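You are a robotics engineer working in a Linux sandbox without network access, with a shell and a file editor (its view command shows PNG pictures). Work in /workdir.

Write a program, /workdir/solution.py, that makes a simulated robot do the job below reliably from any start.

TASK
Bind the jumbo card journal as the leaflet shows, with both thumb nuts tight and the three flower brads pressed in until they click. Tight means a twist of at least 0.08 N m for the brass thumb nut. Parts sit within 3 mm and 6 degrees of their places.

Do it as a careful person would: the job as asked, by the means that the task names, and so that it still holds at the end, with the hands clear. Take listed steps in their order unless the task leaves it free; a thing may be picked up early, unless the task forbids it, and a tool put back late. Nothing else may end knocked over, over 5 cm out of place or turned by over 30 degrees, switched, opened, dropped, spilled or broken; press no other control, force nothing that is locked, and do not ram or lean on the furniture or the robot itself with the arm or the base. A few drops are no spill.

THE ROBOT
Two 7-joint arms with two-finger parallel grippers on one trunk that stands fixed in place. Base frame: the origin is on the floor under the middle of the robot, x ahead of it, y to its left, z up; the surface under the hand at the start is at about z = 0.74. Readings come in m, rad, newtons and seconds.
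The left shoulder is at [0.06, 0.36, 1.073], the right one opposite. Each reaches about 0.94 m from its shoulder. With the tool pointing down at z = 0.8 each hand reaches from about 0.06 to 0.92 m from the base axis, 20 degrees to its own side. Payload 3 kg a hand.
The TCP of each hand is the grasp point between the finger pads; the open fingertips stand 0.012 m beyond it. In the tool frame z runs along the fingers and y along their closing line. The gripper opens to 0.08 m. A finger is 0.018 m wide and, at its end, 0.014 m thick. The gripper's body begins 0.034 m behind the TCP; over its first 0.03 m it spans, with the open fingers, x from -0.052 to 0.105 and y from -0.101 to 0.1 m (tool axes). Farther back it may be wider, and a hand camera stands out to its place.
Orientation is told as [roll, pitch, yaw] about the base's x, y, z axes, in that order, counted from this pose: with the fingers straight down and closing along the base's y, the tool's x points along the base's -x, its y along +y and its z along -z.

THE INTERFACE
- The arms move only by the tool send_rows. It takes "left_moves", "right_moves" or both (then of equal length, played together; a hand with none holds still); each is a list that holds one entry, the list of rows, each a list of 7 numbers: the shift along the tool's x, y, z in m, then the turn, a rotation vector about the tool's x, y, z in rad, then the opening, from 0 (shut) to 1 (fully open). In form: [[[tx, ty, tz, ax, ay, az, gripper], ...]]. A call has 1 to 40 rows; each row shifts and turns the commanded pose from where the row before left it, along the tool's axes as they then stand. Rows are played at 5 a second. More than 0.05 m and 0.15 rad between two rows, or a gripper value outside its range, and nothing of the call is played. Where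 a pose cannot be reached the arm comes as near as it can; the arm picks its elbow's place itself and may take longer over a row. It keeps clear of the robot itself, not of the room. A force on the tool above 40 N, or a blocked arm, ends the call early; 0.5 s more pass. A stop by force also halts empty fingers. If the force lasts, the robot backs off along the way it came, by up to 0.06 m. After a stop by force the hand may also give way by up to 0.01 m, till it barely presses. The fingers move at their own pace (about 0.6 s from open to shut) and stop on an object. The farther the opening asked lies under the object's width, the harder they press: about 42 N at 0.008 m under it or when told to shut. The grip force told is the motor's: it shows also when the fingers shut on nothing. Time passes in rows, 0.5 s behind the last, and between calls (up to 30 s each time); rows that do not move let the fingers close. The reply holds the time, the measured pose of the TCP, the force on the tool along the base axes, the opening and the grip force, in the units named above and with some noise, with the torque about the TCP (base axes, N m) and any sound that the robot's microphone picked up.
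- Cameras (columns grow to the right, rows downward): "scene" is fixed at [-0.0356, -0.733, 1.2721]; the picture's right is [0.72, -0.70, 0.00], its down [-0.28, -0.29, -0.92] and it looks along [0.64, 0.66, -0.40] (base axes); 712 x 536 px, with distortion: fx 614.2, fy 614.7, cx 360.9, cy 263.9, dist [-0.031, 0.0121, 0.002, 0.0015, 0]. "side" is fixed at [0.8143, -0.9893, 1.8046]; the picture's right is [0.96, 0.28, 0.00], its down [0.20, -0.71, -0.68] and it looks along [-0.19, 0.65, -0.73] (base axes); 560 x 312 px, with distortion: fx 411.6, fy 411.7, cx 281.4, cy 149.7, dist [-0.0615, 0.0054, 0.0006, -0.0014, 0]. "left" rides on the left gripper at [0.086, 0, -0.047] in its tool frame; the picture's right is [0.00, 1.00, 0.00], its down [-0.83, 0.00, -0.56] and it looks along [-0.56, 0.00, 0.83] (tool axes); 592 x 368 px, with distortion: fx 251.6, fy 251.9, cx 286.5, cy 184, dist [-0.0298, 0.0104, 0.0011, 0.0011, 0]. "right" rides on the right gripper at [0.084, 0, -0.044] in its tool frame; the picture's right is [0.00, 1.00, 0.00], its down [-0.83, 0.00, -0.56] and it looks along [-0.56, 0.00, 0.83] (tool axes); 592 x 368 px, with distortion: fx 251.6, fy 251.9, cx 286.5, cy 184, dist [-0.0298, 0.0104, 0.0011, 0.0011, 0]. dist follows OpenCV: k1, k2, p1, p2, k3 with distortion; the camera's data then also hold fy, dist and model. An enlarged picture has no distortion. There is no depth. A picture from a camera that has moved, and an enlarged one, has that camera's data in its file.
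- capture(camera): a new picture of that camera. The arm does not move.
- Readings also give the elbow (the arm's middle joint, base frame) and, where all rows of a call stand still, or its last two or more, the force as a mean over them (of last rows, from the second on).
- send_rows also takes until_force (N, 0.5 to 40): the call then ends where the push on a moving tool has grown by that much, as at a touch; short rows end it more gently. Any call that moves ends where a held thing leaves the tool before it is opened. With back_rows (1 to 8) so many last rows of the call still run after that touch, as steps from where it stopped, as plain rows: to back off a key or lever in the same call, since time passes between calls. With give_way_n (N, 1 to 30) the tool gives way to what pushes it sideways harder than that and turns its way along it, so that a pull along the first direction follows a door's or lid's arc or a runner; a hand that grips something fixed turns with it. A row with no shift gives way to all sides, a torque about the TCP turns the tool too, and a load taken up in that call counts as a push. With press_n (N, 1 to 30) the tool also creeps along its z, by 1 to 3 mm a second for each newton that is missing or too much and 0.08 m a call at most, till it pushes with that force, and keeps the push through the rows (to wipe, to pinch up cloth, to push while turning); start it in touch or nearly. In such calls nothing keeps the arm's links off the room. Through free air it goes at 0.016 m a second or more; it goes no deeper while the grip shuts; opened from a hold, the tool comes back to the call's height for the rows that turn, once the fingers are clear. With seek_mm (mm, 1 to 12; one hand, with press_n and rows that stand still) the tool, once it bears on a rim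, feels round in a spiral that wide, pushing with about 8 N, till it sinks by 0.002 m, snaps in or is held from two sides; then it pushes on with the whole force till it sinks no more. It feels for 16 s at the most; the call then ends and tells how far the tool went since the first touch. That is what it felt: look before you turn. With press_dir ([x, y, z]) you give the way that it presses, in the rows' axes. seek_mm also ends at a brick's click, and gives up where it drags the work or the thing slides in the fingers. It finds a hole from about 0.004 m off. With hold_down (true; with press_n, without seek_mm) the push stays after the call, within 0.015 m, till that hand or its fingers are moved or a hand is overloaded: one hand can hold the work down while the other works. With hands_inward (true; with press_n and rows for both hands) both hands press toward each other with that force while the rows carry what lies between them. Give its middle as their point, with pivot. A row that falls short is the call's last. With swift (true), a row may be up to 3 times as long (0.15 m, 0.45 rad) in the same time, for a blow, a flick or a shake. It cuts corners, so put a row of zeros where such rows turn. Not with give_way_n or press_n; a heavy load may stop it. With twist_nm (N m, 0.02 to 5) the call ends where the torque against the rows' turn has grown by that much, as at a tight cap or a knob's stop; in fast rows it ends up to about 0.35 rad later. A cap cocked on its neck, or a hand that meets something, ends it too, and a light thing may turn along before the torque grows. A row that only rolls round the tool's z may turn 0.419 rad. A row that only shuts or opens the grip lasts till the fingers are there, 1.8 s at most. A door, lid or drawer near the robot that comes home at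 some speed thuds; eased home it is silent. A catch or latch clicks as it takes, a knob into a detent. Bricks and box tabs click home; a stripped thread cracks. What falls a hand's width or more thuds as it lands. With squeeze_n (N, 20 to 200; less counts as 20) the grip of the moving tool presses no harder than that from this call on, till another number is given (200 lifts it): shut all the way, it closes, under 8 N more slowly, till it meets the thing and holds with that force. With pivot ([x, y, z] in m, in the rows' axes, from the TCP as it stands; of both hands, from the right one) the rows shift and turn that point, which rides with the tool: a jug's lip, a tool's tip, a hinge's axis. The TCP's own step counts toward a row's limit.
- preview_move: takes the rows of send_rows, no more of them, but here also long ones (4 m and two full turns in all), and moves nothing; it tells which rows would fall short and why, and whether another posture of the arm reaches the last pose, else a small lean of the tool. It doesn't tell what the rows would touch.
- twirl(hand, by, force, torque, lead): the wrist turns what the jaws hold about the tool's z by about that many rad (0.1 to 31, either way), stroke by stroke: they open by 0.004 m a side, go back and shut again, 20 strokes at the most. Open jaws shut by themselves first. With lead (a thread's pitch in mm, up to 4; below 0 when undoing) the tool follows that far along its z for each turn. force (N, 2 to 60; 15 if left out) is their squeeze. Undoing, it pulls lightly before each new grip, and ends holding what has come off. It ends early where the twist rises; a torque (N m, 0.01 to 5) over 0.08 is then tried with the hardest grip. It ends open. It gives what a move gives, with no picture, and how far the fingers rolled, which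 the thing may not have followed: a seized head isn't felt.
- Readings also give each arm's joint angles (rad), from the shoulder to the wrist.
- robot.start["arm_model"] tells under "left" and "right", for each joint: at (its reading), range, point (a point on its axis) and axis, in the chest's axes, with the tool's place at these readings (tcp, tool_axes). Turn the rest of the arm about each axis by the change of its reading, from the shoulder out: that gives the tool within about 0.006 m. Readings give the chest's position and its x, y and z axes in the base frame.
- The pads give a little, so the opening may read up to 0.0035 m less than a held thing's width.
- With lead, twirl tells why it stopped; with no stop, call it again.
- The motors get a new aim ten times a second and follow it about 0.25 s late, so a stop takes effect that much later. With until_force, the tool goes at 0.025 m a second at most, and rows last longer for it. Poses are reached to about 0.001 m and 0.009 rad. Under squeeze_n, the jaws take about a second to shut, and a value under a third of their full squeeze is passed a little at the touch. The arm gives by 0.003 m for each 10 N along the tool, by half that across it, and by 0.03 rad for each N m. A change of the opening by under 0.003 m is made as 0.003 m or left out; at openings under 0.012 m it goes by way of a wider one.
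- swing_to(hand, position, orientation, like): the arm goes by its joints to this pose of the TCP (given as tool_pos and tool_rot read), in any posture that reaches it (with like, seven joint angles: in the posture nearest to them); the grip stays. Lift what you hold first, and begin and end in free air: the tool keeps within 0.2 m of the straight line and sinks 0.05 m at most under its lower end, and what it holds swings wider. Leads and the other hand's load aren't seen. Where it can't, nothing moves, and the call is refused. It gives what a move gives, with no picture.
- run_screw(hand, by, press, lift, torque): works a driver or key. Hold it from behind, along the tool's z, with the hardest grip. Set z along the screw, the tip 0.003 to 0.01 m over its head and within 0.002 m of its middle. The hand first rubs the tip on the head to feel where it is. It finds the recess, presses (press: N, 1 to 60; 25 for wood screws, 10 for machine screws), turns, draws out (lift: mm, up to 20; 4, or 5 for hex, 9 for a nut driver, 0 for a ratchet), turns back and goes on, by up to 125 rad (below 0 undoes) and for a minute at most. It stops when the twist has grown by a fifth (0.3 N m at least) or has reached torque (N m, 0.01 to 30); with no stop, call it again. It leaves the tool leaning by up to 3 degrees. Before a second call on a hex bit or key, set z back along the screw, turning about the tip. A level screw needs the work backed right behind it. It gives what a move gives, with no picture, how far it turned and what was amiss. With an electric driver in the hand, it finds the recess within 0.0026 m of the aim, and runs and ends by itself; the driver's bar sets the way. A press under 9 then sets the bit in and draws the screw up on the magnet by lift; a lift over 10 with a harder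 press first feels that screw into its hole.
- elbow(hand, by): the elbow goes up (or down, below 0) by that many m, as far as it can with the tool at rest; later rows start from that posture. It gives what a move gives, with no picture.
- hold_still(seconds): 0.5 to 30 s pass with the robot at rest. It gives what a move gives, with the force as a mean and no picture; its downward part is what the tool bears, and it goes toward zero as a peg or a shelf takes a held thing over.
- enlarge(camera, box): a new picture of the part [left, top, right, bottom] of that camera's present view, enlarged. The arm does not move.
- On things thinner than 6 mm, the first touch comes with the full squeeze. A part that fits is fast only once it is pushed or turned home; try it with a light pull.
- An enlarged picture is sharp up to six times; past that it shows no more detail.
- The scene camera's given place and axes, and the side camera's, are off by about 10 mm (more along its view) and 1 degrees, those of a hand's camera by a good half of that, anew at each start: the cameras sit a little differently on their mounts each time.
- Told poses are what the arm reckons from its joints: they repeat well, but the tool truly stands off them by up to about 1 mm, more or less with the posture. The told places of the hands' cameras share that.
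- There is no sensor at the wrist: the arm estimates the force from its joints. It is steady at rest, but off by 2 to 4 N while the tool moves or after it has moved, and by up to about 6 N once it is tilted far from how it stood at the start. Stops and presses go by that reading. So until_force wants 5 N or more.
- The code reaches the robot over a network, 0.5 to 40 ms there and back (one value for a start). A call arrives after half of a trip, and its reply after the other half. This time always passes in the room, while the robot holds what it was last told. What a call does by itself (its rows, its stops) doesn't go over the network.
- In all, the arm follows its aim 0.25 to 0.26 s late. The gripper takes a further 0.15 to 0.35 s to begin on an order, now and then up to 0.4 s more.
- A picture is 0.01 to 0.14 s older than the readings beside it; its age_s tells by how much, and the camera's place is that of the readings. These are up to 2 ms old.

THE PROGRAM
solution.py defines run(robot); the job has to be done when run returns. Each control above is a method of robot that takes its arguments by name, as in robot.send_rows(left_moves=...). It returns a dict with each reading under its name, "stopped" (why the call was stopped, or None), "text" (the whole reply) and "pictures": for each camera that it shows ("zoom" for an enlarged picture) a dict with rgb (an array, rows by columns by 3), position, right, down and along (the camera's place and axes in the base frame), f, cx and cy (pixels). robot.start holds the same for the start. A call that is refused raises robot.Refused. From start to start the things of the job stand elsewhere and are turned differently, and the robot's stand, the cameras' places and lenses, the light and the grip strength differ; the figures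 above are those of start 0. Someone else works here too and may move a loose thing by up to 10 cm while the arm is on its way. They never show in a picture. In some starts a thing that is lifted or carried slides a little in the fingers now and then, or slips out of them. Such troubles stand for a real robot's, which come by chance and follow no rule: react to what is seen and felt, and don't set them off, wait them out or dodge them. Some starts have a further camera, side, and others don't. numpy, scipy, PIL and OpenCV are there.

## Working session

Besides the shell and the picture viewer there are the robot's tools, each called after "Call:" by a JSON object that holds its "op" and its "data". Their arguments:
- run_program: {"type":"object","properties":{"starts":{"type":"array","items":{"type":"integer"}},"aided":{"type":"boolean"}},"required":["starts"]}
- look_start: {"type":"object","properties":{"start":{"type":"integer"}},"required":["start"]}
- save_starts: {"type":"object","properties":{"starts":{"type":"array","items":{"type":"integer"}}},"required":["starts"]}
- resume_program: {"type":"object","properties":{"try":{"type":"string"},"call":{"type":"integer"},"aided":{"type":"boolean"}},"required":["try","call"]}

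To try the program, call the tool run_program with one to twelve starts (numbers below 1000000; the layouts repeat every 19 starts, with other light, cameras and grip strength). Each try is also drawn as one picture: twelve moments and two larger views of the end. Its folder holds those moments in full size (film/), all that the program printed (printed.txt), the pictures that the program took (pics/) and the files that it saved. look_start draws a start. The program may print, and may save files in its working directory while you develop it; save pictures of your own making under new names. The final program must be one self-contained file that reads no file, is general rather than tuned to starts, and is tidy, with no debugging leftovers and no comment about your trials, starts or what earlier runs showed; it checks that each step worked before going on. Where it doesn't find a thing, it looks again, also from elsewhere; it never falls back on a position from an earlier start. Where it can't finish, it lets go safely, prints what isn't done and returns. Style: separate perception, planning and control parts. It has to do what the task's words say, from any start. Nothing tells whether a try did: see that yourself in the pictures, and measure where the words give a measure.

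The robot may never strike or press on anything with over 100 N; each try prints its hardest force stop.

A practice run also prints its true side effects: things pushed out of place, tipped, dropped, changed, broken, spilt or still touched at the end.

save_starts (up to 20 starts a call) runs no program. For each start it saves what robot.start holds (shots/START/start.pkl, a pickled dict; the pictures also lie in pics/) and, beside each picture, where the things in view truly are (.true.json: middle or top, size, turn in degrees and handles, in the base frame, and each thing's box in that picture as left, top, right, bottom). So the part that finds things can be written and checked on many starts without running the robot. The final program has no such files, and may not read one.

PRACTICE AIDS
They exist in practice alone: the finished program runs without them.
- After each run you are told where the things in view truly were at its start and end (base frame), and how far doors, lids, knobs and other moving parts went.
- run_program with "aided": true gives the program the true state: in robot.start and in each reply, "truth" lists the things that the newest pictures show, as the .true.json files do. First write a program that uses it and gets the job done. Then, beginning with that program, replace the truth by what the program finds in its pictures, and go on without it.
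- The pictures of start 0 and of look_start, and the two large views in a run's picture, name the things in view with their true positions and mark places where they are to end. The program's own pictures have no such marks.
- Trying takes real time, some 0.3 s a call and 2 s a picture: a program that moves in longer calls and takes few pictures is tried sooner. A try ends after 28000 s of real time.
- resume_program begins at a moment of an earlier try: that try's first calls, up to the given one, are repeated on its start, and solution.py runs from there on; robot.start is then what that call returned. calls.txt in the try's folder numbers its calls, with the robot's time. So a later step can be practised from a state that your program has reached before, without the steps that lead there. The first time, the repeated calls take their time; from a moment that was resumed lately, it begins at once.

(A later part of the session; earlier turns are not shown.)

Call:
{"op": "run_program", "data": {"starts": [201,203,204,205,206,207,208,210,212,216,217,218]}}

```text
start 201: the program ran to its end; ended at 1347 s after 1037 calls; force stops 0; side effects: none; picture: runs/020_start201/film.png
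truly, at the start (base frame, m): brown spacer bead middle [0.608, -0.12, 0.754], turned -80.0 degrees; brown spacer bead middle [0.454, -0.261, 0.744], turned -110.0 degrees; green fern page middle [0.593, 0.115, 0.755], turned -90.0 degrees; white spacer bead middle [0.803, -0.058, 0.754], turned 80.0 degrees; white spacer bead middle [0.474, 0.079, 0.744], turned 95.0 degrees; pink aster page middle [0.707, 0.338, 0.755], turned 172.0 degrees; brown spacer bead middle [0.825, -0.385, 0.744], turned 36.0 degrees; brown spacer bead middle [0.422, -0.135, 0.744], turned 86.0 degrees; yellow daisy page middle [0.498, 0.272, 0.754], turned 144.0 degrees; white spacer bead middle [0.754, -0.004, 0.754], turned 171.0 degrees; white spacer bead middle [0.518, 0.01, 0.754], turned -115.0 degrees; blue finch page middle [0.746, 0.172, 0.755], turned 177.0 degrees; brown spacer bead middle [0.579, 0.004, 0.754], turned 95.0 degrees; brown spacer bead middle [0.381, -0.246, 0.744], turned -74.0 degrees; front cover middle [0.737, -0.18, 0.764], turned -90.0 degrees; brass thumb nut middle [0.712, -0.359, 0.757], turned 93.0 degrees
truly, at the end (base frame, m): brown spacer bead middle [0.701, 0.013, 0.757], turned -113.0 degrees; green fern page middle [0.665, -0.029, 0.767], turned -90.0 degrees; white spacer bead middle [0.629, 0.013, 0.788], turned 93.0 degrees; white spacer bead middle [0.629, 0.013, 0.767], turned 138.0 degrees; pink aster page middle [0.665, -0.029, 0.777], turned -90.0 degrees; brown spacer bead middle [0.701, 0.013, 0.799], turned 67.0 degrees; yellow daisy page middle [0.666, -0.029, 0.787], turned -90.0 degrees; white spacer bead middle [0.701, 0.013, 0.788], turned -101.0 degrees; white spacer bead middle [0.701, 0.013, 0.767], turned -176.0 degrees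; blue finch page middle [0.666, -0.029, 0.798], turned -90.0 degrees; brown spacer bead middle [0.629, 0.013, 0.799], turned 66.0 degrees; front cover middle [0.664, -0.03, 0.809], turned -90.0 degrees; brass thumb nut middle [0.629, 0.013, 0.814], turned 77.0 degrees; brass thumb nut middle [0.701, 0.013, 0.814], turned -74.0 degrees; flower brad middle [0.623, -0.016, 0.806], turned 126.0 degrees; flower brad middle [0.623, -0.041, 0.806], turned 59.0 degrees
The journal is bound: both nuts are tight and the three brads have clicked.

start 203: the program ran to its end; ended at 1274 s after 1042 calls; force stops 0; side effects: none; picture: runs/020_start203/film.png
truly, at the start (base frame, m): brown spacer bead middle [0.809, 0.029, 0.754], turned 12.0 degrees; brown spacer bead middle [0.582, -0.218, 0.754], turned 5.0 degrees; green fern page middle [0.593, 0.165, 0.755], turned -90.0 degrees; white spacer bead middle [0.615, -0.172, 0.754], turned 85.0 degrees; white spacer bead middle [0.557, 0.035, 0.754], turned 157.0 degrees; pink aster page middle [0.73, 0.357, 0.755], turned 89.0 degrees; brown spacer bead middle [0.655, -0.303, 0.754], turned 26.0 degrees; brown spacer bead middle [0.47, 0.04, 0.744], turned -52.0 degrees; yellow daisy page middle [0.593, 0.3, 0.755], turned -90.0 degrees; white spacer bead middle [0.788, -0.013, 0.754], turned 57.0 degrees; white spacer bead middle [0.502, 0.17, 0.744], turned -82.0 degrees; blue finch page middle [0.737, 0.165, 0.755], turned -90.0 degrees; brown spacer bead middle [0.453, -0.231, 0.744], turned 20.0 degrees; brown spacer bead middle [0.373, -0.111, 0.744], turned 103.0 degrees; front cover middle [0.737, -0.13, 0.764], turned -90.0 degrees; brass thumb nut middle [0.789, -0.29, 0.757],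 turned 8.0 degrees
truly, at the end (base frame, m): brown spacer bead middle [0.63, 0.063, 0.799], turned 173.0 degrees; brown spacer bead middle [0.629, 0.063, 0.757], turned -12.0 degrees; green fern page middle [0.664, 0.02, 0.767], turned -91.0 degrees; white spacer bead middle [0.701, 0.063, 0.788], turned 53.0 degrees; white spacer bead middle [0.702, 0.062, 0.767], turned 113.0 degrees; pink aster page middle [0.665, 0.02, 0.777], turned -91.0 degrees; brown spacer bead middle [0.701, 0.062, 0.778], turned 7.0 degrees; brown spacer bead middle [0.701, 0.062, 0.757], turned -8.0 degrees; yellow daisy page middle [0.665, 0.02, 0.787], turned -91.0 degrees; white spacer bead middle [0.63, 0.063, 0.788], turned 125.0 degrees; white spacer bead middle [0.629, 0.063, 0.767], turned -113.0 degrees; blue finch page middle [0.665, 0.02, 0.798], turned -91.0 degrees; brown spacer bead middle [0.701, 0.063, 0.799], turned -12.0 degrees; brown spacer bead middle [0.629, 0.063, 0.778], turned 177.0 degrees; front cover middle [0.666, 0.021, 0.809], turned -90.0 degrees; brass thumb nut middle [0.701, 0.063, 0.814], turned -24.0 degrees
brad: it no longer lies where it was seen.
The journal is bound: both nuts are tight and the three brads have clicked.

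start 204: the program ran to its end; ended at 1356 s after 1106 calls; force stops 0; side effects: none; picture: runs/020_start204/film.png
truly, at the start (base frame, m): brown spacer bead middle [0.863, -0.064, 0.754], turned 115.0 degrees; brown spacer bead middle [0.512, -0.034, 0.744], turned -78.0 degrees; green fern page middle [0.643, 0.115, 0.755], turned -90.0 degrees; white spacer bead middle [0.837, -0.012, 0.754], turned 2.0 degrees; white spacer bead middle [0.466, -0.217, 0.744], turned -148.0 degrees; pink aster page middle [0.856, 0.321, 0.755], turned -85.0 degrees; brown spacer bead middle [0.788, -0.324, 0.754], turned -173.0 degrees; brown spacer bead middle [0.61, -0.223, 0.754], turned 104.0 degrees; yellow daisy page middle [0.55, 0.289, 0.754], turned -55.0 degrees; white spacer bead middle [0.818, -0.043, 0.754], turned -176.0 degrees; white spacer bead middle [0.511, -0.087, 0.744], turned 28.0 degrees; blue finch page middle [0.787, 0.115, 0.755], turned -90.0 degrees; brown spacer bead middle [0.521, -0.175, 0.744], turned 149.0 degrees; brown spacer bead middle [0.388, -0.152, 0.744], turned 38.0 degrees; front cover middle [0.787, -0.18, 0.764], turned -90.0 degrees; brass thumb nut middle [0.695, -0.398, 0.757], turned -108.0 degrees
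truly, at the end (base frame, m): brown spacer bead middle [0.68, 0.013, 0.799], turned 26.0 degrees; brown spacer bead middle [0.751, 0.014, 0.757], turned -18.0 degrees; green fern page middle [0.716, -0.029, 0.767], turned -90.0 degrees; white spacer bead middle [0.68, 0.013, 0.767], turned -158.0 degrees; white spacer bead middle [0.679, 0.013, 0.788], turned -69.0 degrees; pink aster page middle [0.716, -0.029, 0.777], turned -90.0 degrees; brown spacer bead middle [0.751, 0.013, 0.799], turned -174.0 degrees; brown spacer bead middle [0.679, 0.013, 0.757], turned 74.0 degrees; yellow daisy page middle [0.715, -0.029, 0.787], turned -90.0 degrees; white spacer bead middle [0.751, 0.014, 0.788], turned -142.0 degrees; white spacer bead middle [0.752, 0.013, 0.767], turned 83.0 degrees; blue finch page middle [0.716, -0.029, 0.798], turned -90.0 degrees; brown spacer bead middle [0.751, 0.014, 0.778], turned -141.0 degrees; brown spacer bead middle [0.68, 0.013, 0.778], turned 112.0 degrees; front cover middle [0.714, -0.029, 0.809], turned -90.0 degrees; brass thumb nut middle [0.679, 0.013, 0.814], turned -130.0 degrees
white bead: the fingers met something beside it.
white bead: it no longer lies where it was seen.
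The journal is bound: both nuts are tight and the three brads have clicked.

start 205: the program ran to its end; ended at 1320 s after 1129 calls; force stops 0; side effects: none; picture: runs/020_start205/film.png
truly, at the start (base frame, m): brown spacer bead middle [0.735, -0.03, 0.754], turned -90.0 degrees; brown spacer bead middle [0.623, -0.329, 0.744], turned -43.0 degrees; green fern page middle [0.693, 0.215, 0.755], turned -90.0 degrees; white spacer bead middle [0.735, -0.114, 0.754], turned -90.0 degrees; white spacer bead middle [0.691, -0.21, 0.754], turned 22.0 degrees; pink aster page middle [0.923, 0.386, 0.754], turned -19.0 degrees; brown spacer bead middle [0.899, -0.2, 0.754], turned -48.0 degrees; brown spacer bead middle [0.579, 0.095, 0.744], turned -69.0 degrees; yellow daisy page middle [0.682, 0.407, 0.755], turned -4.0 degrees; white spacer bead middle [0.892, 0.137, 0.754], turned -101.0 degrees; white spacer bead middle [0.527, -0.002, 0.744], turned -164.0 degrees; blue finch page middle [0.837, 0.215, 0.755], turned -90.0 degrees; brown spacer bead middle [0.576, -0.02, 0.744], turned 138.0 degrees; brown spacer bead middle [0.452, -0.113, 0.744], turned 36.0 degrees; front cover middle [0.837, -0.08, 0.764], turned -90.0 degrees; brass thumb nut middle [0.846, -0.171, 0.757], turned 163.0 degrees
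truly, at the end (base frame, m): brown spacer bead middle [0.801, 0.113, 0.757], turned -39.0 degrees; brown spacer bead middle [0.801, 0.113, 0.799], turned 24.0 degrees; green fern page middle [0.765, 0.071, 0.767], turned -90.0 degrees; white spacer bead middle [0.801, 0.113, 0.788], turned -61.0 degrees; white spacer bead middle [0.729, 0.113, 0.788], turned 6.0 degrees; pink aster page middle [0.765, 0.07, 0.777], turned -91.0 degrees; brown spacer bead middle [0.729, 0.113, 0.799], turned -21.0 degrees; brown spacer bead middle [0.729, 0.113, 0.757], turned -23.0 degrees; yellow daisy page middle [0.765, 0.071, 0.787], turned -90.0 degrees; white spacer bead middle [0.801, 0.113, 0.767], turned -81.0 degrees; white spacer bead middle [0.729, 0.114, 0.767], turned -119.0 degrees; blue finch page middle [0.766, 0.071, 0.798], turned -90.0 degrees; brown spacer bead middle [0.801, 0.112, 0.778], turned -174.0 degrees; brown spacer bead middle [0.729, 0.113, 0.778], turned 112.0 degrees; front cover middle [0.764, 0.07, 0.809], turned -90.0 degrees; brass thumb nut middle [0.801, 0.113, 0.814], turned -116.0 degrees
pink page: it slipped out of the fingers.
The journal is bound: both nuts are tight and the three brads have clicked.

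start 206: the program ran to its end; ended at 1421 s after 1138 calls; force stops 0; side effects: none; picture: runs/020_start206/film.png
truly, at the start (base frame, m): brown spacer bead middle [0.821, 0.19, 0.754], turned -41.0 degrees; brown spacer bead middle [0.499, 0.125, 0.744], turned 88.0 degrees; green fern page middle [0.557, 0.292, 0.754], turned 18.0 degrees; white spacer bead middle [0.685, -0.064, 0.754], turned -90.0 degrees; white spacer bead middle [0.554, 0.041, 0.747], turned 92.0 degrees; pink aster page middle [0.847, 0.457, 0.755], turned 16.0 degrees; brown spacer bead middle [0.86, -0.244, 0.754], turned -166.0 degrees; brown spacer bead middle [0.554, 0.184, 0.747], turned 88.0 degrees; yellow daisy page middle [0.637, 0.486, 0.755], turned 7.0 degrees; white spacer bead middle [0.861, 0.09, 0.754], turned 157.0 degrees; white spacer bead middle [0.518, -0.012, 0.744], turned -85.0 degrees; blue finch page middle [0.787, 0.265, 0.755], turned -90.0 degrees; brown spacer bead middle [0.635, -0.261, 0.744], turned -49.0 degrees; brown spacer bead middle [0.624, 0.168, 0.754], turned 63.0 degrees; front cover middle [0.787, -0.03, 0.764], turned -90.0 degrees; brass thumb nut middle [0.806, -0.164, 0.757], turned 141.0 degrees
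truly, at the end (base frame, m): brown spacer bead middle [0.752, 0.163, 0.778], turned -26.0 degrees; brown spacer bead middle [0.751, 0.162, 0.757], turned 144.0 degrees; green fern page middle [0.716, 0.12, 0.767], turned -90.0 degrees; white spacer bead middle [0.752, 0.162, 0.767], turned -37.0 degrees; white spacer bead middle [0.68, 0.163, 0.788], turned -20.0 degrees; pink aster page middle [0.716, 0.12, 0.777], turned -90.0 degrees; brown spacer bead middle [0.751, 0.162, 0.799], turned -169.0 degrees; brown spacer bead middle [0.68, 0.163, 0.799], turned 35.0 degrees; yellow daisy page middle [0.716, 0.12, 0.787], turned -90.0 degrees; white spacer bead middle [0.752, 0.162, 0.788], turned -68.0 degrees; white spacer bead middle [0.68, 0.162, 0.767], turned -10.0 degrees; blue finch page middle [0.716, 0.12, 0.798], turned -90.0 degrees; brown spacer bead middle [0.68, 0.163, 0.778], turned 87.0 degrees; brown spacer bead middle [0.679, 0.162, 0.757], turned 62.0 degrees; front cover middle [0.715, 0.12, 0.809], turned -89.0 degrees; brass thumb nut middle [0.751, 0.163, 0.814], turned -151.0 degrees
brown bead: the fingers met something beside it.
The journal is bound: both nuts are tight and the three brads have clicked.

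start 207: the program ran to its end; ended at 1239 s after 995 calls; force stops 0; side effects: none; picture: runs/020_start207/film.png
truly, at the start (base frame, m): brown spacer bead middle [0.802, 0.022, 0.754], turned 3.0 degrees; brown spacer bead middle [0.529, 0.033, 0.754], turned 163.0 degrees; green fern page middle [0.543, 0.213, 0.755], turned -84.0 degrees; white spacer bead middle [0.632, -0.067, 0.754], turned 149.0 degrees; white spacer bead middle [0.603, -0.276, 0.754], turned 133.0 degrees; pink aster page middle [0.746, 0.322, 0.755], turned 171.0 degrees; brown spacer bead middle [0.673, -0.212, 0.754], turned -36.0 degrees; brown spacer bead middle [0.475, 0.024, 0.744], turned -130.0 degrees; yellow daisy page middle [0.524, 0.369, 0.755], turned 46.0 degrees; white spacer bead middle [0.763, -0.02, 0.754], turned 65.0 degrees; white spacer bead middle [0.517, -0.105, 0.754], turned 176.0 degrees; blue finch page middle [0.737, 0.165, 0.755], turned -90.0 degrees; brown spacer bead middle [0.579, -0.232, 0.754], turned 35.0 degrees; brown spacer bead middle [0.452, -0.017, 0.744], turned 79.0 degrees; front cover middle [0.737, -0.13, 0.764], turned -90.0 degrees; brass thumb nut middle [0.631, -0.208, 0.757], turned -1.0 degrees
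truly, at the end (base frame, m): brown spacer bead middle [0.629, 0.063, 0.799], turned 171.0 degrees; brown spacer bead middle [0.701, 0.063, 0.757], turned 118.0 degrees; green fern page middle [0.666, 0.021, 0.767], turned -90.0 degrees; white spacer bead middle [0.701, 0.063, 0.767], turned -164.0 degrees; white spacer bead middle [0.701, 0.063, 0.788], turned 118.0 degrees; pink aster page middle [0.665, 0.02, 0.777], turned -90.0 degrees; brown spacer bead middle [0.629, 0.063, 0.778], turned -49.0 degrees; brown spacer bead middle [0.629, 0.063, 0.757], turned -87.0 degrees; yellow daisy page middle [0.666, 0.021, 0.787], turned -90.0 degrees; white spacer bead middle [0.629, 0.063, 0.788], turned 112.0 degrees; white spacer bead middle [0.629, 0.063, 0.767], turned -125.0 degrees; blue finch page middle [0.665, 0.021, 0.798], turned -90.0 degrees; brown spacer bead middle [0.701, 0.063, 0.799], turned 36.0 degrees; brown spacer bead middle [0.701, 0.063, 0.778], turned 140.0 degrees; front cover middle [0.664, 0.02, 0.809], turned -90.0 degrees; brass thumb nut middle [0.701, 0.063, 0.814], turned -37.0 degrees
The journal is bound: both nuts are tight and the three brads have clicked.

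start 208: the program ran to its end; ended at 1198 s after 1090 calls; force stops 0; side effects: none; picture: runs/020_start208/film.png
truly, at the start (base frame, m): brown spacer bead middle [0.839, -0.104, 0.754], turned -83.0 degrees; brown spacer bead middle [0.603, -0.217, 0.754], turned -3.0 degrees; green fern page middle [0.643, 0.115, 0.755], turned -90.0 degrees; white spacer bead middle [0.81, -0.041, 0.754], turned -38.0 degrees; white spacer bead middle [0.599, -0.043, 0.754], turned -48.0 degrees; pink aster page middle [0.823, 0.282, 0.755], turned -164.0 degrees; brown spacer bead middle [0.824, -0.373, 0.754], turned 53.0 degrees; brown spacer bead middle [0.555, 0.183, 0.744], turned 125.0 degrees; yellow daisy page middle [0.59, 0.314, 0.755], turned -90.0 degrees; white spacer bead middle [0.702, -0.202, 0.754], turned -2.0 degrees; white spacer bead middle [0.457, -0.168, 0.744], turned -125.0 degrees; blue finch page middle [0.787, 0.115, 0.755], turned -90.0 degrees; brown spacer bead middle [0.627, -0.28, 0.754], turned -104.0 degrees; brown spacer bead middle [0.516, -0.185, 0.744], turned -63.0 degrees; front cover middle [0.787, -0.18, 0.764], turned -90.0 degrees; brass thumb nut middle [0.706, -0.275, 0.757], turned 172.0 degrees
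truly, at the end (base frame, m): brown spacer bead middle [0.839, -0.104, 0.754], turned -83.0 degrees; brown spacer bead middle [0.678, 0.013, 0.757], turned -38.0 degrees; green fern page middle [0.715, -0.03, 0.767], turned -90.0 degrees; white spacer bead middle [0.678, 0.012, 0.767], turned 2.0 degrees; white spacer bead middle [0.75, 0.012, 0.767], turned 11.0 degrees; pink aster page middle [0.715, -0.03, 0.777], turned -90.0 degrees; brown spacer bead middle [0.75, 0.012, 0.799], turned 38.0 degrees; brown spacer bead middle [0.751, 0.012, 0.757], turned 95.0 degrees; yellow daisy page middle [0.715, -0.03, 0.788], turned -90.0 degrees; white spacer bead middle [0.751, 0.013, 0.788], turned 4.0 degrees; white spacer bead middle [0.679, 0.013, 0.788], turned -65.0 degrees; blue finch page middle [0.715, -0.03, 0.798], turned -90.0 degrees; brown spacer bead middle [0.678, 0.012, 0.778], turned -81.0 degrees; brown spacer bead middle [0.751, 0.012, 0.778], turned -6.0 degrees; front cover middle [0.787, -0.18, 0.764], turned -90.0 degrees; brass thumb nut middle [0.706, -0.275, 0.757], turned 172.0 degrees
Stopped (brown bead: it is not found where a hand can take it). Not done: brown bead, front cover, nut, nut, brad, brad, brad.

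start 210: the program ran to its end; ended at 1536 s after 1378 calls; force stops 0; side effects: none; picture: runs/020_start210/film.png
truly, at the start (base frame, m): brown spacer bead middle [0.748, -0.236, 0.754], turned 104.0 degrees; brown spacer bead middle [0.602, -0.236, 0.744], turned -122.0 degrees; green fern page middle [0.612, 0.035, 0.755], turned 174.0 degrees; white spacer bead middle [0.716, -0.267, 0.754], turned -15.0 degrees; white spacer bead middle [0.616, -0.172, 0.754], turned -163.0 degrees; pink aster page middle [0.832, 0.244, 0.755], turned 12.0 degrees; brown spacer bead middle [0.77, -0.438, 0.754], turned 116.0 degrees; brown spacer bead middle [0.477, -0.198, 0.744], turned 144.0 degrees; yellow daisy page middle [0.638, 0.211, 0.755], turned -130.0 degrees; white spacer bead middle [0.725, 0.003, 0.754], turned -82.0 degrees; white spacer bead middle [0.567, -0.403, 0.744], turned 168.0 degrees; blue finch page middle [0.837, 0.065, 0.755], turned -90.0 degrees; brown spacer bead middle [0.521, -0.032, 0.744], turned -17.0 degrees; brown spacer bead middle [0.675, -0.117, 0.754], turned -157.0 degrees; front cover middle [0.837, -0.23, 0.764], turned -90.0 degrees; brass thumb nut middle [0.723, -0.462, 0.75], turned -1.0 degrees
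truly, at the end (base frame, m): brown spacer bead middle [0.729, -0.037, 0.757], turned 95.0 degrees; brown spacer bead middle [0.729, -0.037, 0.778], turned -86.0 degrees; green fern page middle [0.764, -0.08, 0.767], turned -91.0 degrees; white spacer bead middle [0.8, -0.037, 0.788], turned -33.0 degrees; white spacer bead middle [0.729, -0.037, 0.767], turned 166.0 degrees; pink aster page middle [0.765, -0.08, 0.777], turned -90.0 degrees; brown spacer bead middle [0.801, -0.038, 0.799], turned 117.0 degrees; brown spacer bead middle [0.73, -0.037, 0.799], turned 113.0 degrees; yellow daisy page middle [0.765, -0.08, 0.787], turned -91.0 degrees; white spacer bead middle [0.801, -0.038, 0.767], turned -158.0 degrees; white spacer bead middle [0.729, -0.037, 0.788], turned 167.0 degrees; blue finch page middle [0.764, -0.08, 0.798], turned -90.0 degrees; brown spacer bead middle [0.802, -0.037, 0.778], turned -84.0 degrees; brown spacer bead middle [0.801, -0.038, 0.757], turned -141.0 degrees; front cover middle [0.764, -0.08, 0.809], turned -90.0 degrees; brass thumb nut middle [0.729, -0.038, 0.814], turned -127.0 degrees
The journal is bound: both nuts are tight and the three brads have clicked.

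start 212: the program ran to its end; ended at 1628 s after 1019 calls; force stops 0; side effects: none; picture: runs/020_start212/film.png
truly, at the start (base frame, m): brown spacer bead middle [0.681, 0.1, 0.754], turned 103.0 degrees; brown spacer bead middle [0.527, -0.1, 0.744], turned -166.0 degrees; green fern page middle [0.558, 0.155, 0.754], turned 15.0 degrees; white spacer bead middle [0.805, -0.093, 0.754], turned 94.0 degrees; white spacer bead middle [0.395, -0.337, 0.744], turned 141.0 degrees; pink aster page middle [0.873, 0.321, 0.754], turned -146.0 degrees; brown spacer bead middle [0.702, -0.334, 0.754], turned 176.0 degrees; brown spacer bead middle [0.493, -0.012, 0.744], turned -180.0 degrees; yellow daisy page middle [0.609, 0.327, 0.755], turned 26.0 degrees; white spacer bead middle [0.881, -0.083, 0.744], turned -154.0 degrees; white spacer bead middle [0.627, -0.184, 0.754], turned 85.0 degrees; blue finch page middle [0.787, 0.115, 0.755], turned -90.0 degrees; brown spacer bead middle [0.451, -0.352, 0.744], turned -21.0 degrees; brown spacer bead middle [0.424, -0.073, 0.744], turned -2.0 degrees; front cover middle [0.787, -0.18, 0.764], turned -90.0 degrees; brass thumb nut middle [0.819, -0.357, 0.757], turned -21.0 degrees
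truly, at the end (base frame, m): brown spacer bead middle [0.751, 0.013, 0.757], turned 137.0 degrees; brown spacer bead middle [0.751, 0.013, 0.778], turned -93.0 degrees; green fern page middle [0.714, -0.03, 0.767], turned -90.0 degrees; white spacer bead middle [0.751, 0.013, 0.767], turned 109.0 degrees; white spacer bead middle [0.75, 0.013, 0.788], turned 133.0 degrees; pink aster page middle [0.714, -0.03, 0.777], turned -90.0 degrees; brown spacer bead middle [0.751, 0.013, 0.799], turned 175.0 degrees; brown spacer bead middle [0.68, 0.012, 0.757], turned -117.0 degrees; yellow daisy page middle [0.714, -0.029, 0.787], turned -90.0 degrees; white spacer bead middle [0.679, 0.012, 0.788], turned 32.0 degrees; white spacer bead middle [0.679, 0.013, 0.767], turned 69.0 degrees; blue finch page middle [0.715, -0.029, 0.798], turned -90.0 degrees; brown spacer bead middle [0.679, 0.013, 0.799], turned -24.0 degrees; brown spacer bead middle [0.679, 0.013, 0.778], turned 68.0 degrees; front cover middle [0.714, -0.029, 0.809], turned -90.0 degrees; brass thumb nut middle [0.751, 0.013, 0.814], turned -95.0 degrees
Stopped (a nut does not come tight). Not done: nut, brad, brad, brad.

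start 216: the program ran to its end; ended at 1558 s after 1312 calls; force stops 0; side effects: none; picture: runs/020_start216/film.png
truly, at the start (base frame, m): brown spacer bead middle [0.813, -0.111, 0.754], turned 55.0 degrees; brown spacer bead middle [0.446, -0.404, 0.744], turned 1.0 degrees; green fern page middle [0.631, 0.06, 0.755], turned -173.0 degrees; white spacer bead middle [0.833, -0.044, 0.754], turned 92.0 degrees; white spacer bead middle [0.397, -0.301, 0.744], turned -142.0 degrees; pink aster page middle [0.856, 0.235, 0.755], turned -150.0 degrees; brown spacer bead middle [0.83, -0.314, 0.754], turned -15.0 degrees; brown spacer bead middle [0.554, -0.082, 0.744], turned -40.0 degrees; yellow daisy page middle [0.578, 0.244, 0.755], turned 20.0 degrees; white spacer bead middle [0.854, -0.126, 0.754], turned 20.0 degrees; white spacer bead middle [0.494, 0.031, 0.744], turned -130.0 degrees; blue finch page middle [0.787, 0.065, 0.755], turned -90.0 degrees; brown spacer bead middle [0.568, -0.463, 0.744], turned 136.0 degrees; brown spacer bead middle [0.477, -0.04, 0.744], turned -163.0 degrees; front cover middle [0.787, -0.23, 0.764], turned -90.0 degrees; brass thumb nut middle [0.876, -0.369, 0.749], turned 165.0 degrees
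truly, at the end (base frame, m): brown spacer bead middle [0.751, -0.037, 0.778], turned 68.0 degrees; green fern page middle [0.714, -0.079, 0.767], turned -90.0 degrees; white spacer bead middle [0.679, -0.037, 0.767], turned 54.0 degrees; white spacer bead middle [0.751, -0.037, 0.788], turned -158.0 degrees; pink aster page middle [0.714, -0.08, 0.777], turned -91.0 degrees; brown spacer bead middle [0.751, -0.038, 0.799], turned -41.0 degrees; brown spacer bead middle [0.679, -0.038, 0.757], turned -6.0 degrees; yellow daisy page middle [0.715, -0.079, 0.787], turned -90.0 degrees; white spacer bead middle [0.679, -0.037, 0.788], turned 20.0 degrees; white spacer bead middle [0.751, -0.038, 0.767], turned 166.0 degrees; blue finch page middle [0.715, -0.079, 0.798], turned -90.0 degrees; brown spacer bead middle [0.679, -0.037, 0.778], turned 139.0 degrees; front cover middle [0.714, -0.08, 0.809], turned -90.0 degrees; brass thumb nut middle [0.751, -0.038, 0.814], turned 153.0 degrees; brass thumb nut middle [0.679, -0.037, 0.814], turned -118.0 degrees; flower brad middle [0.673, -0.091, 0.806], turned -43.0 degrees
pink page: it slipped out of the fingers.
pink page: its place is not to be seen.
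pink page: its place is not to be seen.
pink page: its place is not to be seen.
pink page: its place is not to be seen.
pink page: its place is not to be seen.
nut: the hand did not arrive.
The journal is bound: both nuts are tight and the three brads have clicked.

start 217: the program ran to its end; ended at 1287 s after 1035 calls; force stops 0; side effects: none; picture: runs/020_start217/film.png
truly, at the start (base frame, m): brown spacer bead middle [0.802, 0.115, 0.754], turned -134.0 degrees; brown spacer bead middle [0.419, 0.152, 0.744], turned -61.0 degrees; green fern page middle [0.593, 0.265, 0.755], turned -90.0 degrees; white spacer bead middle [0.71, 0.045, 0.754], turned -87.0 degrees; white spacer bead middle [0.419, -0.091, 0.744], turned -10.0 degrees; pink aster page middle [0.784, 0.483, 0.755], turned 141.0 degrees; brown spacer bead middle [0.661, -0.162, 0.754], turned -128.0 degrees; brown spacer bead middle [0.576, 0.119, 0.754], turned 65.0 degrees; yellow daisy page middle [0.522, 0.44, 0.755], turned 47.0 degrees; white spacer bead middle [0.825, 0.057, 0.747], turned 94.0 degrees; white spacer bead middle [0.46, 0.081, 0.744], turned -44.0 degrees; blue finch page middle [0.737, 0.265, 0.755], turned -90.0 degrees; brown spacer bead middle [0.558, -0.058, 0.754], turned -177.0 degrees; brown spacer bead middle [0.43, 0.208, 0.744], turned 46.0 degrees; front cover middle [0.737, -0.03, 0.764], turned -90.0 degrees; brass thumb nut middle [0.727, -0.108, 0.757], turned -86.0 degrees
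truly, at the end (base frame, m): brown spacer bead middle [0.701, 0.164, 0.757], turned -150.0 degrees; brown spacer bead middle [0.702, 0.163, 0.799], turned 6.0 degrees; green fern page middle [0.666, 0.121, 0.767], turned -89.0 degrees; white spacer bead middle [0.702, 0.164, 0.767], turned -14.0 degrees; white spacer bead middle [0.701, 0.163, 0.788], turned 81.0 degrees; pink aster page middle [0.666, 0.12, 0.777], turned -90.0 degrees; brown spacer bead middle [0.63, 0.163, 0.799], turned -155.0 degrees; brown spacer bead middle [0.63, 0.163, 0.757], turned 55.0 degrees; yellow daisy page middle [0.666, 0.12, 0.787], turned -89.0 degrees; white spacer bead middle [0.63, 0.163, 0.788], turned 125.0 degrees; white spacer bead middle [0.63, 0.163, 0.767], turned -88.0 degrees; blue finch page middle [0.666, 0.121, 0.798], turned -89.0 degrees; brown spacer bead middle [0.702, 0.163, 0.778], turned -104.0 degrees; brown spacer bead middle [0.63, 0.163, 0.778], turned 95.0 degrees; front cover middle [0.665, 0.12, 0.809], turned -90.0 degrees; brass thumb nut middle [0.701, 0.163, 0.814], turned -37.0 degrees
brown bead: the fingers met something beside it.
The journal is bound: both nuts are tight and the three brads have clicked.

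start 218: the program ran to its end; ended at 1261 s after 1015 calls; force stops 0; side effects: none; picture: runs/020_start218/film.png
truly, at the start (base frame, m): brown spacer bead middle [0.629, -0.094, 0.754], turned -76.0 degrees; brown spacer bead middle [0.56, 0.043, 0.754], turned 169.0 degrees; green fern page middle [0.593, 0.165, 0.755], turned -90.0 degrees; white spacer bead middle [0.759, 0.045, 0.754], turned 44.0 degrees; white spacer bead middle [0.384, -0.237, 0.744], turned -22.0 degrees; pink aster page middle [0.728, 0.327, 0.755], turned 83.0 degrees; brown spacer bead middle [0.691, -0.357, 0.748], turned -16.0 degrees; brown spacer bead middle [0.473, 0.048, 0.744], turned -50.0 degrees; yellow daisy page middle [0.569, 0.331, 0.755], turned -169.0 degrees; white spacer bead middle [0.623, -0.147, 0.754], turned 38.0 degrees; white spacer bead middle [0.502, 0.192, 0.747], turned -83.0 degrees; blue finch page middle [0.737, 0.165, 0.755], turned -90.0 degrees; brown spacer bead middle [0.571, -0.282, 0.754], turned -14.0 degrees; brown spacer bead middle [0.46, 0.008, 0.744], turned 54.0 degrees; front cover middle [0.737, -0.13, 0.764], turned -90.0 degrees; brass thumb nut middle [0.683, -0.238, 0.757], turned 33.0 degrees
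truly, at the end (base frame, m): brown spacer bead middle [0.63, 0.063, 0.757], turned -16.0 degrees; brown spacer bead middle [0.701, 0.064, 0.757], turned -176.0 degrees; green fern page middle [0.665, 0.021, 0.767], turned -89.0 degrees; white spacer bead middle [0.702, 0.064, 0.767], turned 68.0 degrees; white spacer bead middle [0.702, 0.064, 0.788], turned -49.0 degrees; pink aster page middle [0.666, 0.021, 0.777], turned -89.0 degrees; brown spacer bead middle [0.702, 0.064, 0.778], turned -1.0 degrees; yellow daisy page middle [0.667, 0.021, 0.787], turned -89.0 degrees; white spacer bead middle [0.63, 0.063, 0.767], turned 113.0 degrees; white spacer bead middle [0.63, 0.063, 0.788], turned -52.0 degrees; blue finch page middle [0.666, 0.021, 0.798], turned -90.0 degrees; brown spacer bead middle [0.63, 0.063, 0.778], turned 114.0 degrees; front cover middle [0.665, 0.02, 0.809], turned -90.0 degrees; brass thumb nut middle [0.701, 0.063, 0.814], turned 15.0 degrees; brass thumb nut middle [0.629, 0.063, 0.814], turned 4.0 degrees; flower brad middle [0.623, -0.016, 0.806], turned 112.0 degrees
The journal is bound: both nuts are tight and the three brads have clicked.
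```

```bash
cd /workdir; grep -n twirl runs/020_start212/calls.txt; tail -95 runs/020_start212/calls.txt | awk '{printf "%s:%s:%s ", $1,int($2),substr($4,1,3)}'; cat dev/pic.py; cat runs/020_start212/pics/$(ls runs/020_start212/pics | grep zoom.json | tail -1)
```

```text
869:869 1016.7 s twirl
935:935 1210.6 s twirl
939:939 1265.9 s twirl
976:976 1410.1 s twirl
1012:1012 1566.5 s twirl
1016:1016 1619.6 s twirl
925:1158:sen 926:1159:sen 927:1159:enl 928:1160:sen 929:1166:sen 930:1173:sen 931:1179:sen 932:1186:sen 933:1192:sen 934:1195:sen 935:1210:twi 936:1211:sen 937:1211:enl 938:1216:sen 939:1265:twi 940:1266:sen 941:1267:sen 942:1267:enl 943:1268:sen 944:1274:sen 945:1281:sen 946:1287:sen 947:1294:sen 948:1301:sen 949:1301:sen 950:1302:sen 951:1302:enl 952:1303:sen 953:1310:sen 954:1316:sen 955:1323:sen 956:1329:sen 957:1336:sen 958:1336:sen 959:1337:sen 960:1337:enl 961:1338:sen 962:1344:sen 963:1351:sen 964:1357:sen 965:1364:sen 966:1370:sen 967:1371:sen 968:1371:enl 969:1372:sen 970:1378:sen 971:1385:sen 972:1391:sen 973:1397:sen 974:1404:sen 975:1407:sen 976:1410:twi 977:1411:sen 978:1411:enl 979:1414:sen 980:1421:sen 981:1428:sen 982:1434:sen 983:1441:sen 984:1447:sen 985:1448:sen 986:1448:enl 987:1449:sen 988:1455:sen 989:1462:sen 990:1469:sen 991:1475:sen 992:1481:sen 993:1482:sen 994:1483:sen 995:1483:enl 996:1484:sen 997:1490:sen 998:1497:sen 999:1504:sen 1000:1510:sen 1001:1516:sen 1002:1517:sen 1003:1518:sen 1004:1518:enl 1005:1519:sen 1006:1526:sen 1007:1532:sen 1008:1538:sen 1009:1545:sen 1010:1551:sen 1011:1554:sen 1012:1566:twi 1013:1567:sen 1014:1567:enl 1015:1571:sen 1016:1619:twi 1017:1620:sen 1018:1627:sen 1019:1628:sen """usage: pic.py RUNDIR call [call ...] [-c cols] [-s scale]: montage of the pictures taken at those calls -> pics/m.png"""
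import sys,glob,argparse,cv2,os
sys.path.insert(0,'/workdir/dev'); from mont import mont
def table(run):
    calls=[int(l.split()[0]) for l in open(run+'/calls.txt') if l.split() and l.split()[0].isdigit() and l.split()[-1] in('enlarge','capture')]
    pics=sorted((f for f in glob.glob(run+'/pics/*.png') if not os.path.basename(f).startswith('000_')),key=lambda f:int(os.path.basename(f).split('_')[0]))
    return dict(zip(calls[::-1],pics[::-1])),calls
if __name__=='__main__':
    a=argparse.ArgumentParser();a.add_argument('run');a.add_argument('calls',nargs='+');a.add_argument('-c',type=int,default=3);a.add_argument('-s',type=float,default=0.75);a.add_argument('-b',type=int,default=0)
    a=a.parse_args(); run=glob.glob('/workdir/runs/'+a.run)[0]; T,calls=table(run); ims=[]; want=[]
    for c in a.calls:
        if '-' in c: lo,hi=map(int,c.split('-')); want+=[k for k in calls if lo+a.b<=k<=hi+a.b]
        else: want.append(int(c)+a.b)
    for c in want:
        im=cv2.resize(cv2.imread(T[c])[::-1,::-1],(592,368)); im=cv2.resize(im,None,fx=a.s,fy=a.s,interpolation=cv2.INTER_AREA); cv2.putText(im,str(c-a.b),(3,14),0,0.5,(0,255,255),1); ims.append(im)
    mont(ims,'/workdir/pics/m.png',a.c)
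{"position": [0.7488, -0.0351, 0.8761], "right": [-0.567, -0.8237, 0.0008], "down": [-0.681, 0.4693, 0.5622], "along": [-0.4634, 0.3182, -0.8271], "f": 855.9, "cx": 267.4, "cy": -195.6, "age_s": 0.021}
```

```bash
cd /workdir && ls && ls runs | tail -15 && wc -l src/*
```

```text
dev
pics
runs
shots
solution.py
src
src_019
start0
019_start199
019_start200
019_start202
020_start201
020_start203
020_start204
020_start205
020_start206
020_start207
020_start208
020_start210
020_start212
020_start216
020_start217
020_start218
    34 src/00_head.py
   210 src/10_geometry.py
   163 src/15_kit.py
   175 src/20_views.py
   170 src/22_survey.py
   128 src/24_parts.py
   120 src/26_fits.py
   134 src/30_paths.py
   185 src/32_grasps.py
   156 src/34_steps.py
   159 src/40_hand.py
    53 src/42_arms.py
   181 src/44_lookout.py
   248 src/46_handling.py
   127 src/50_job.py
  2243 total
```

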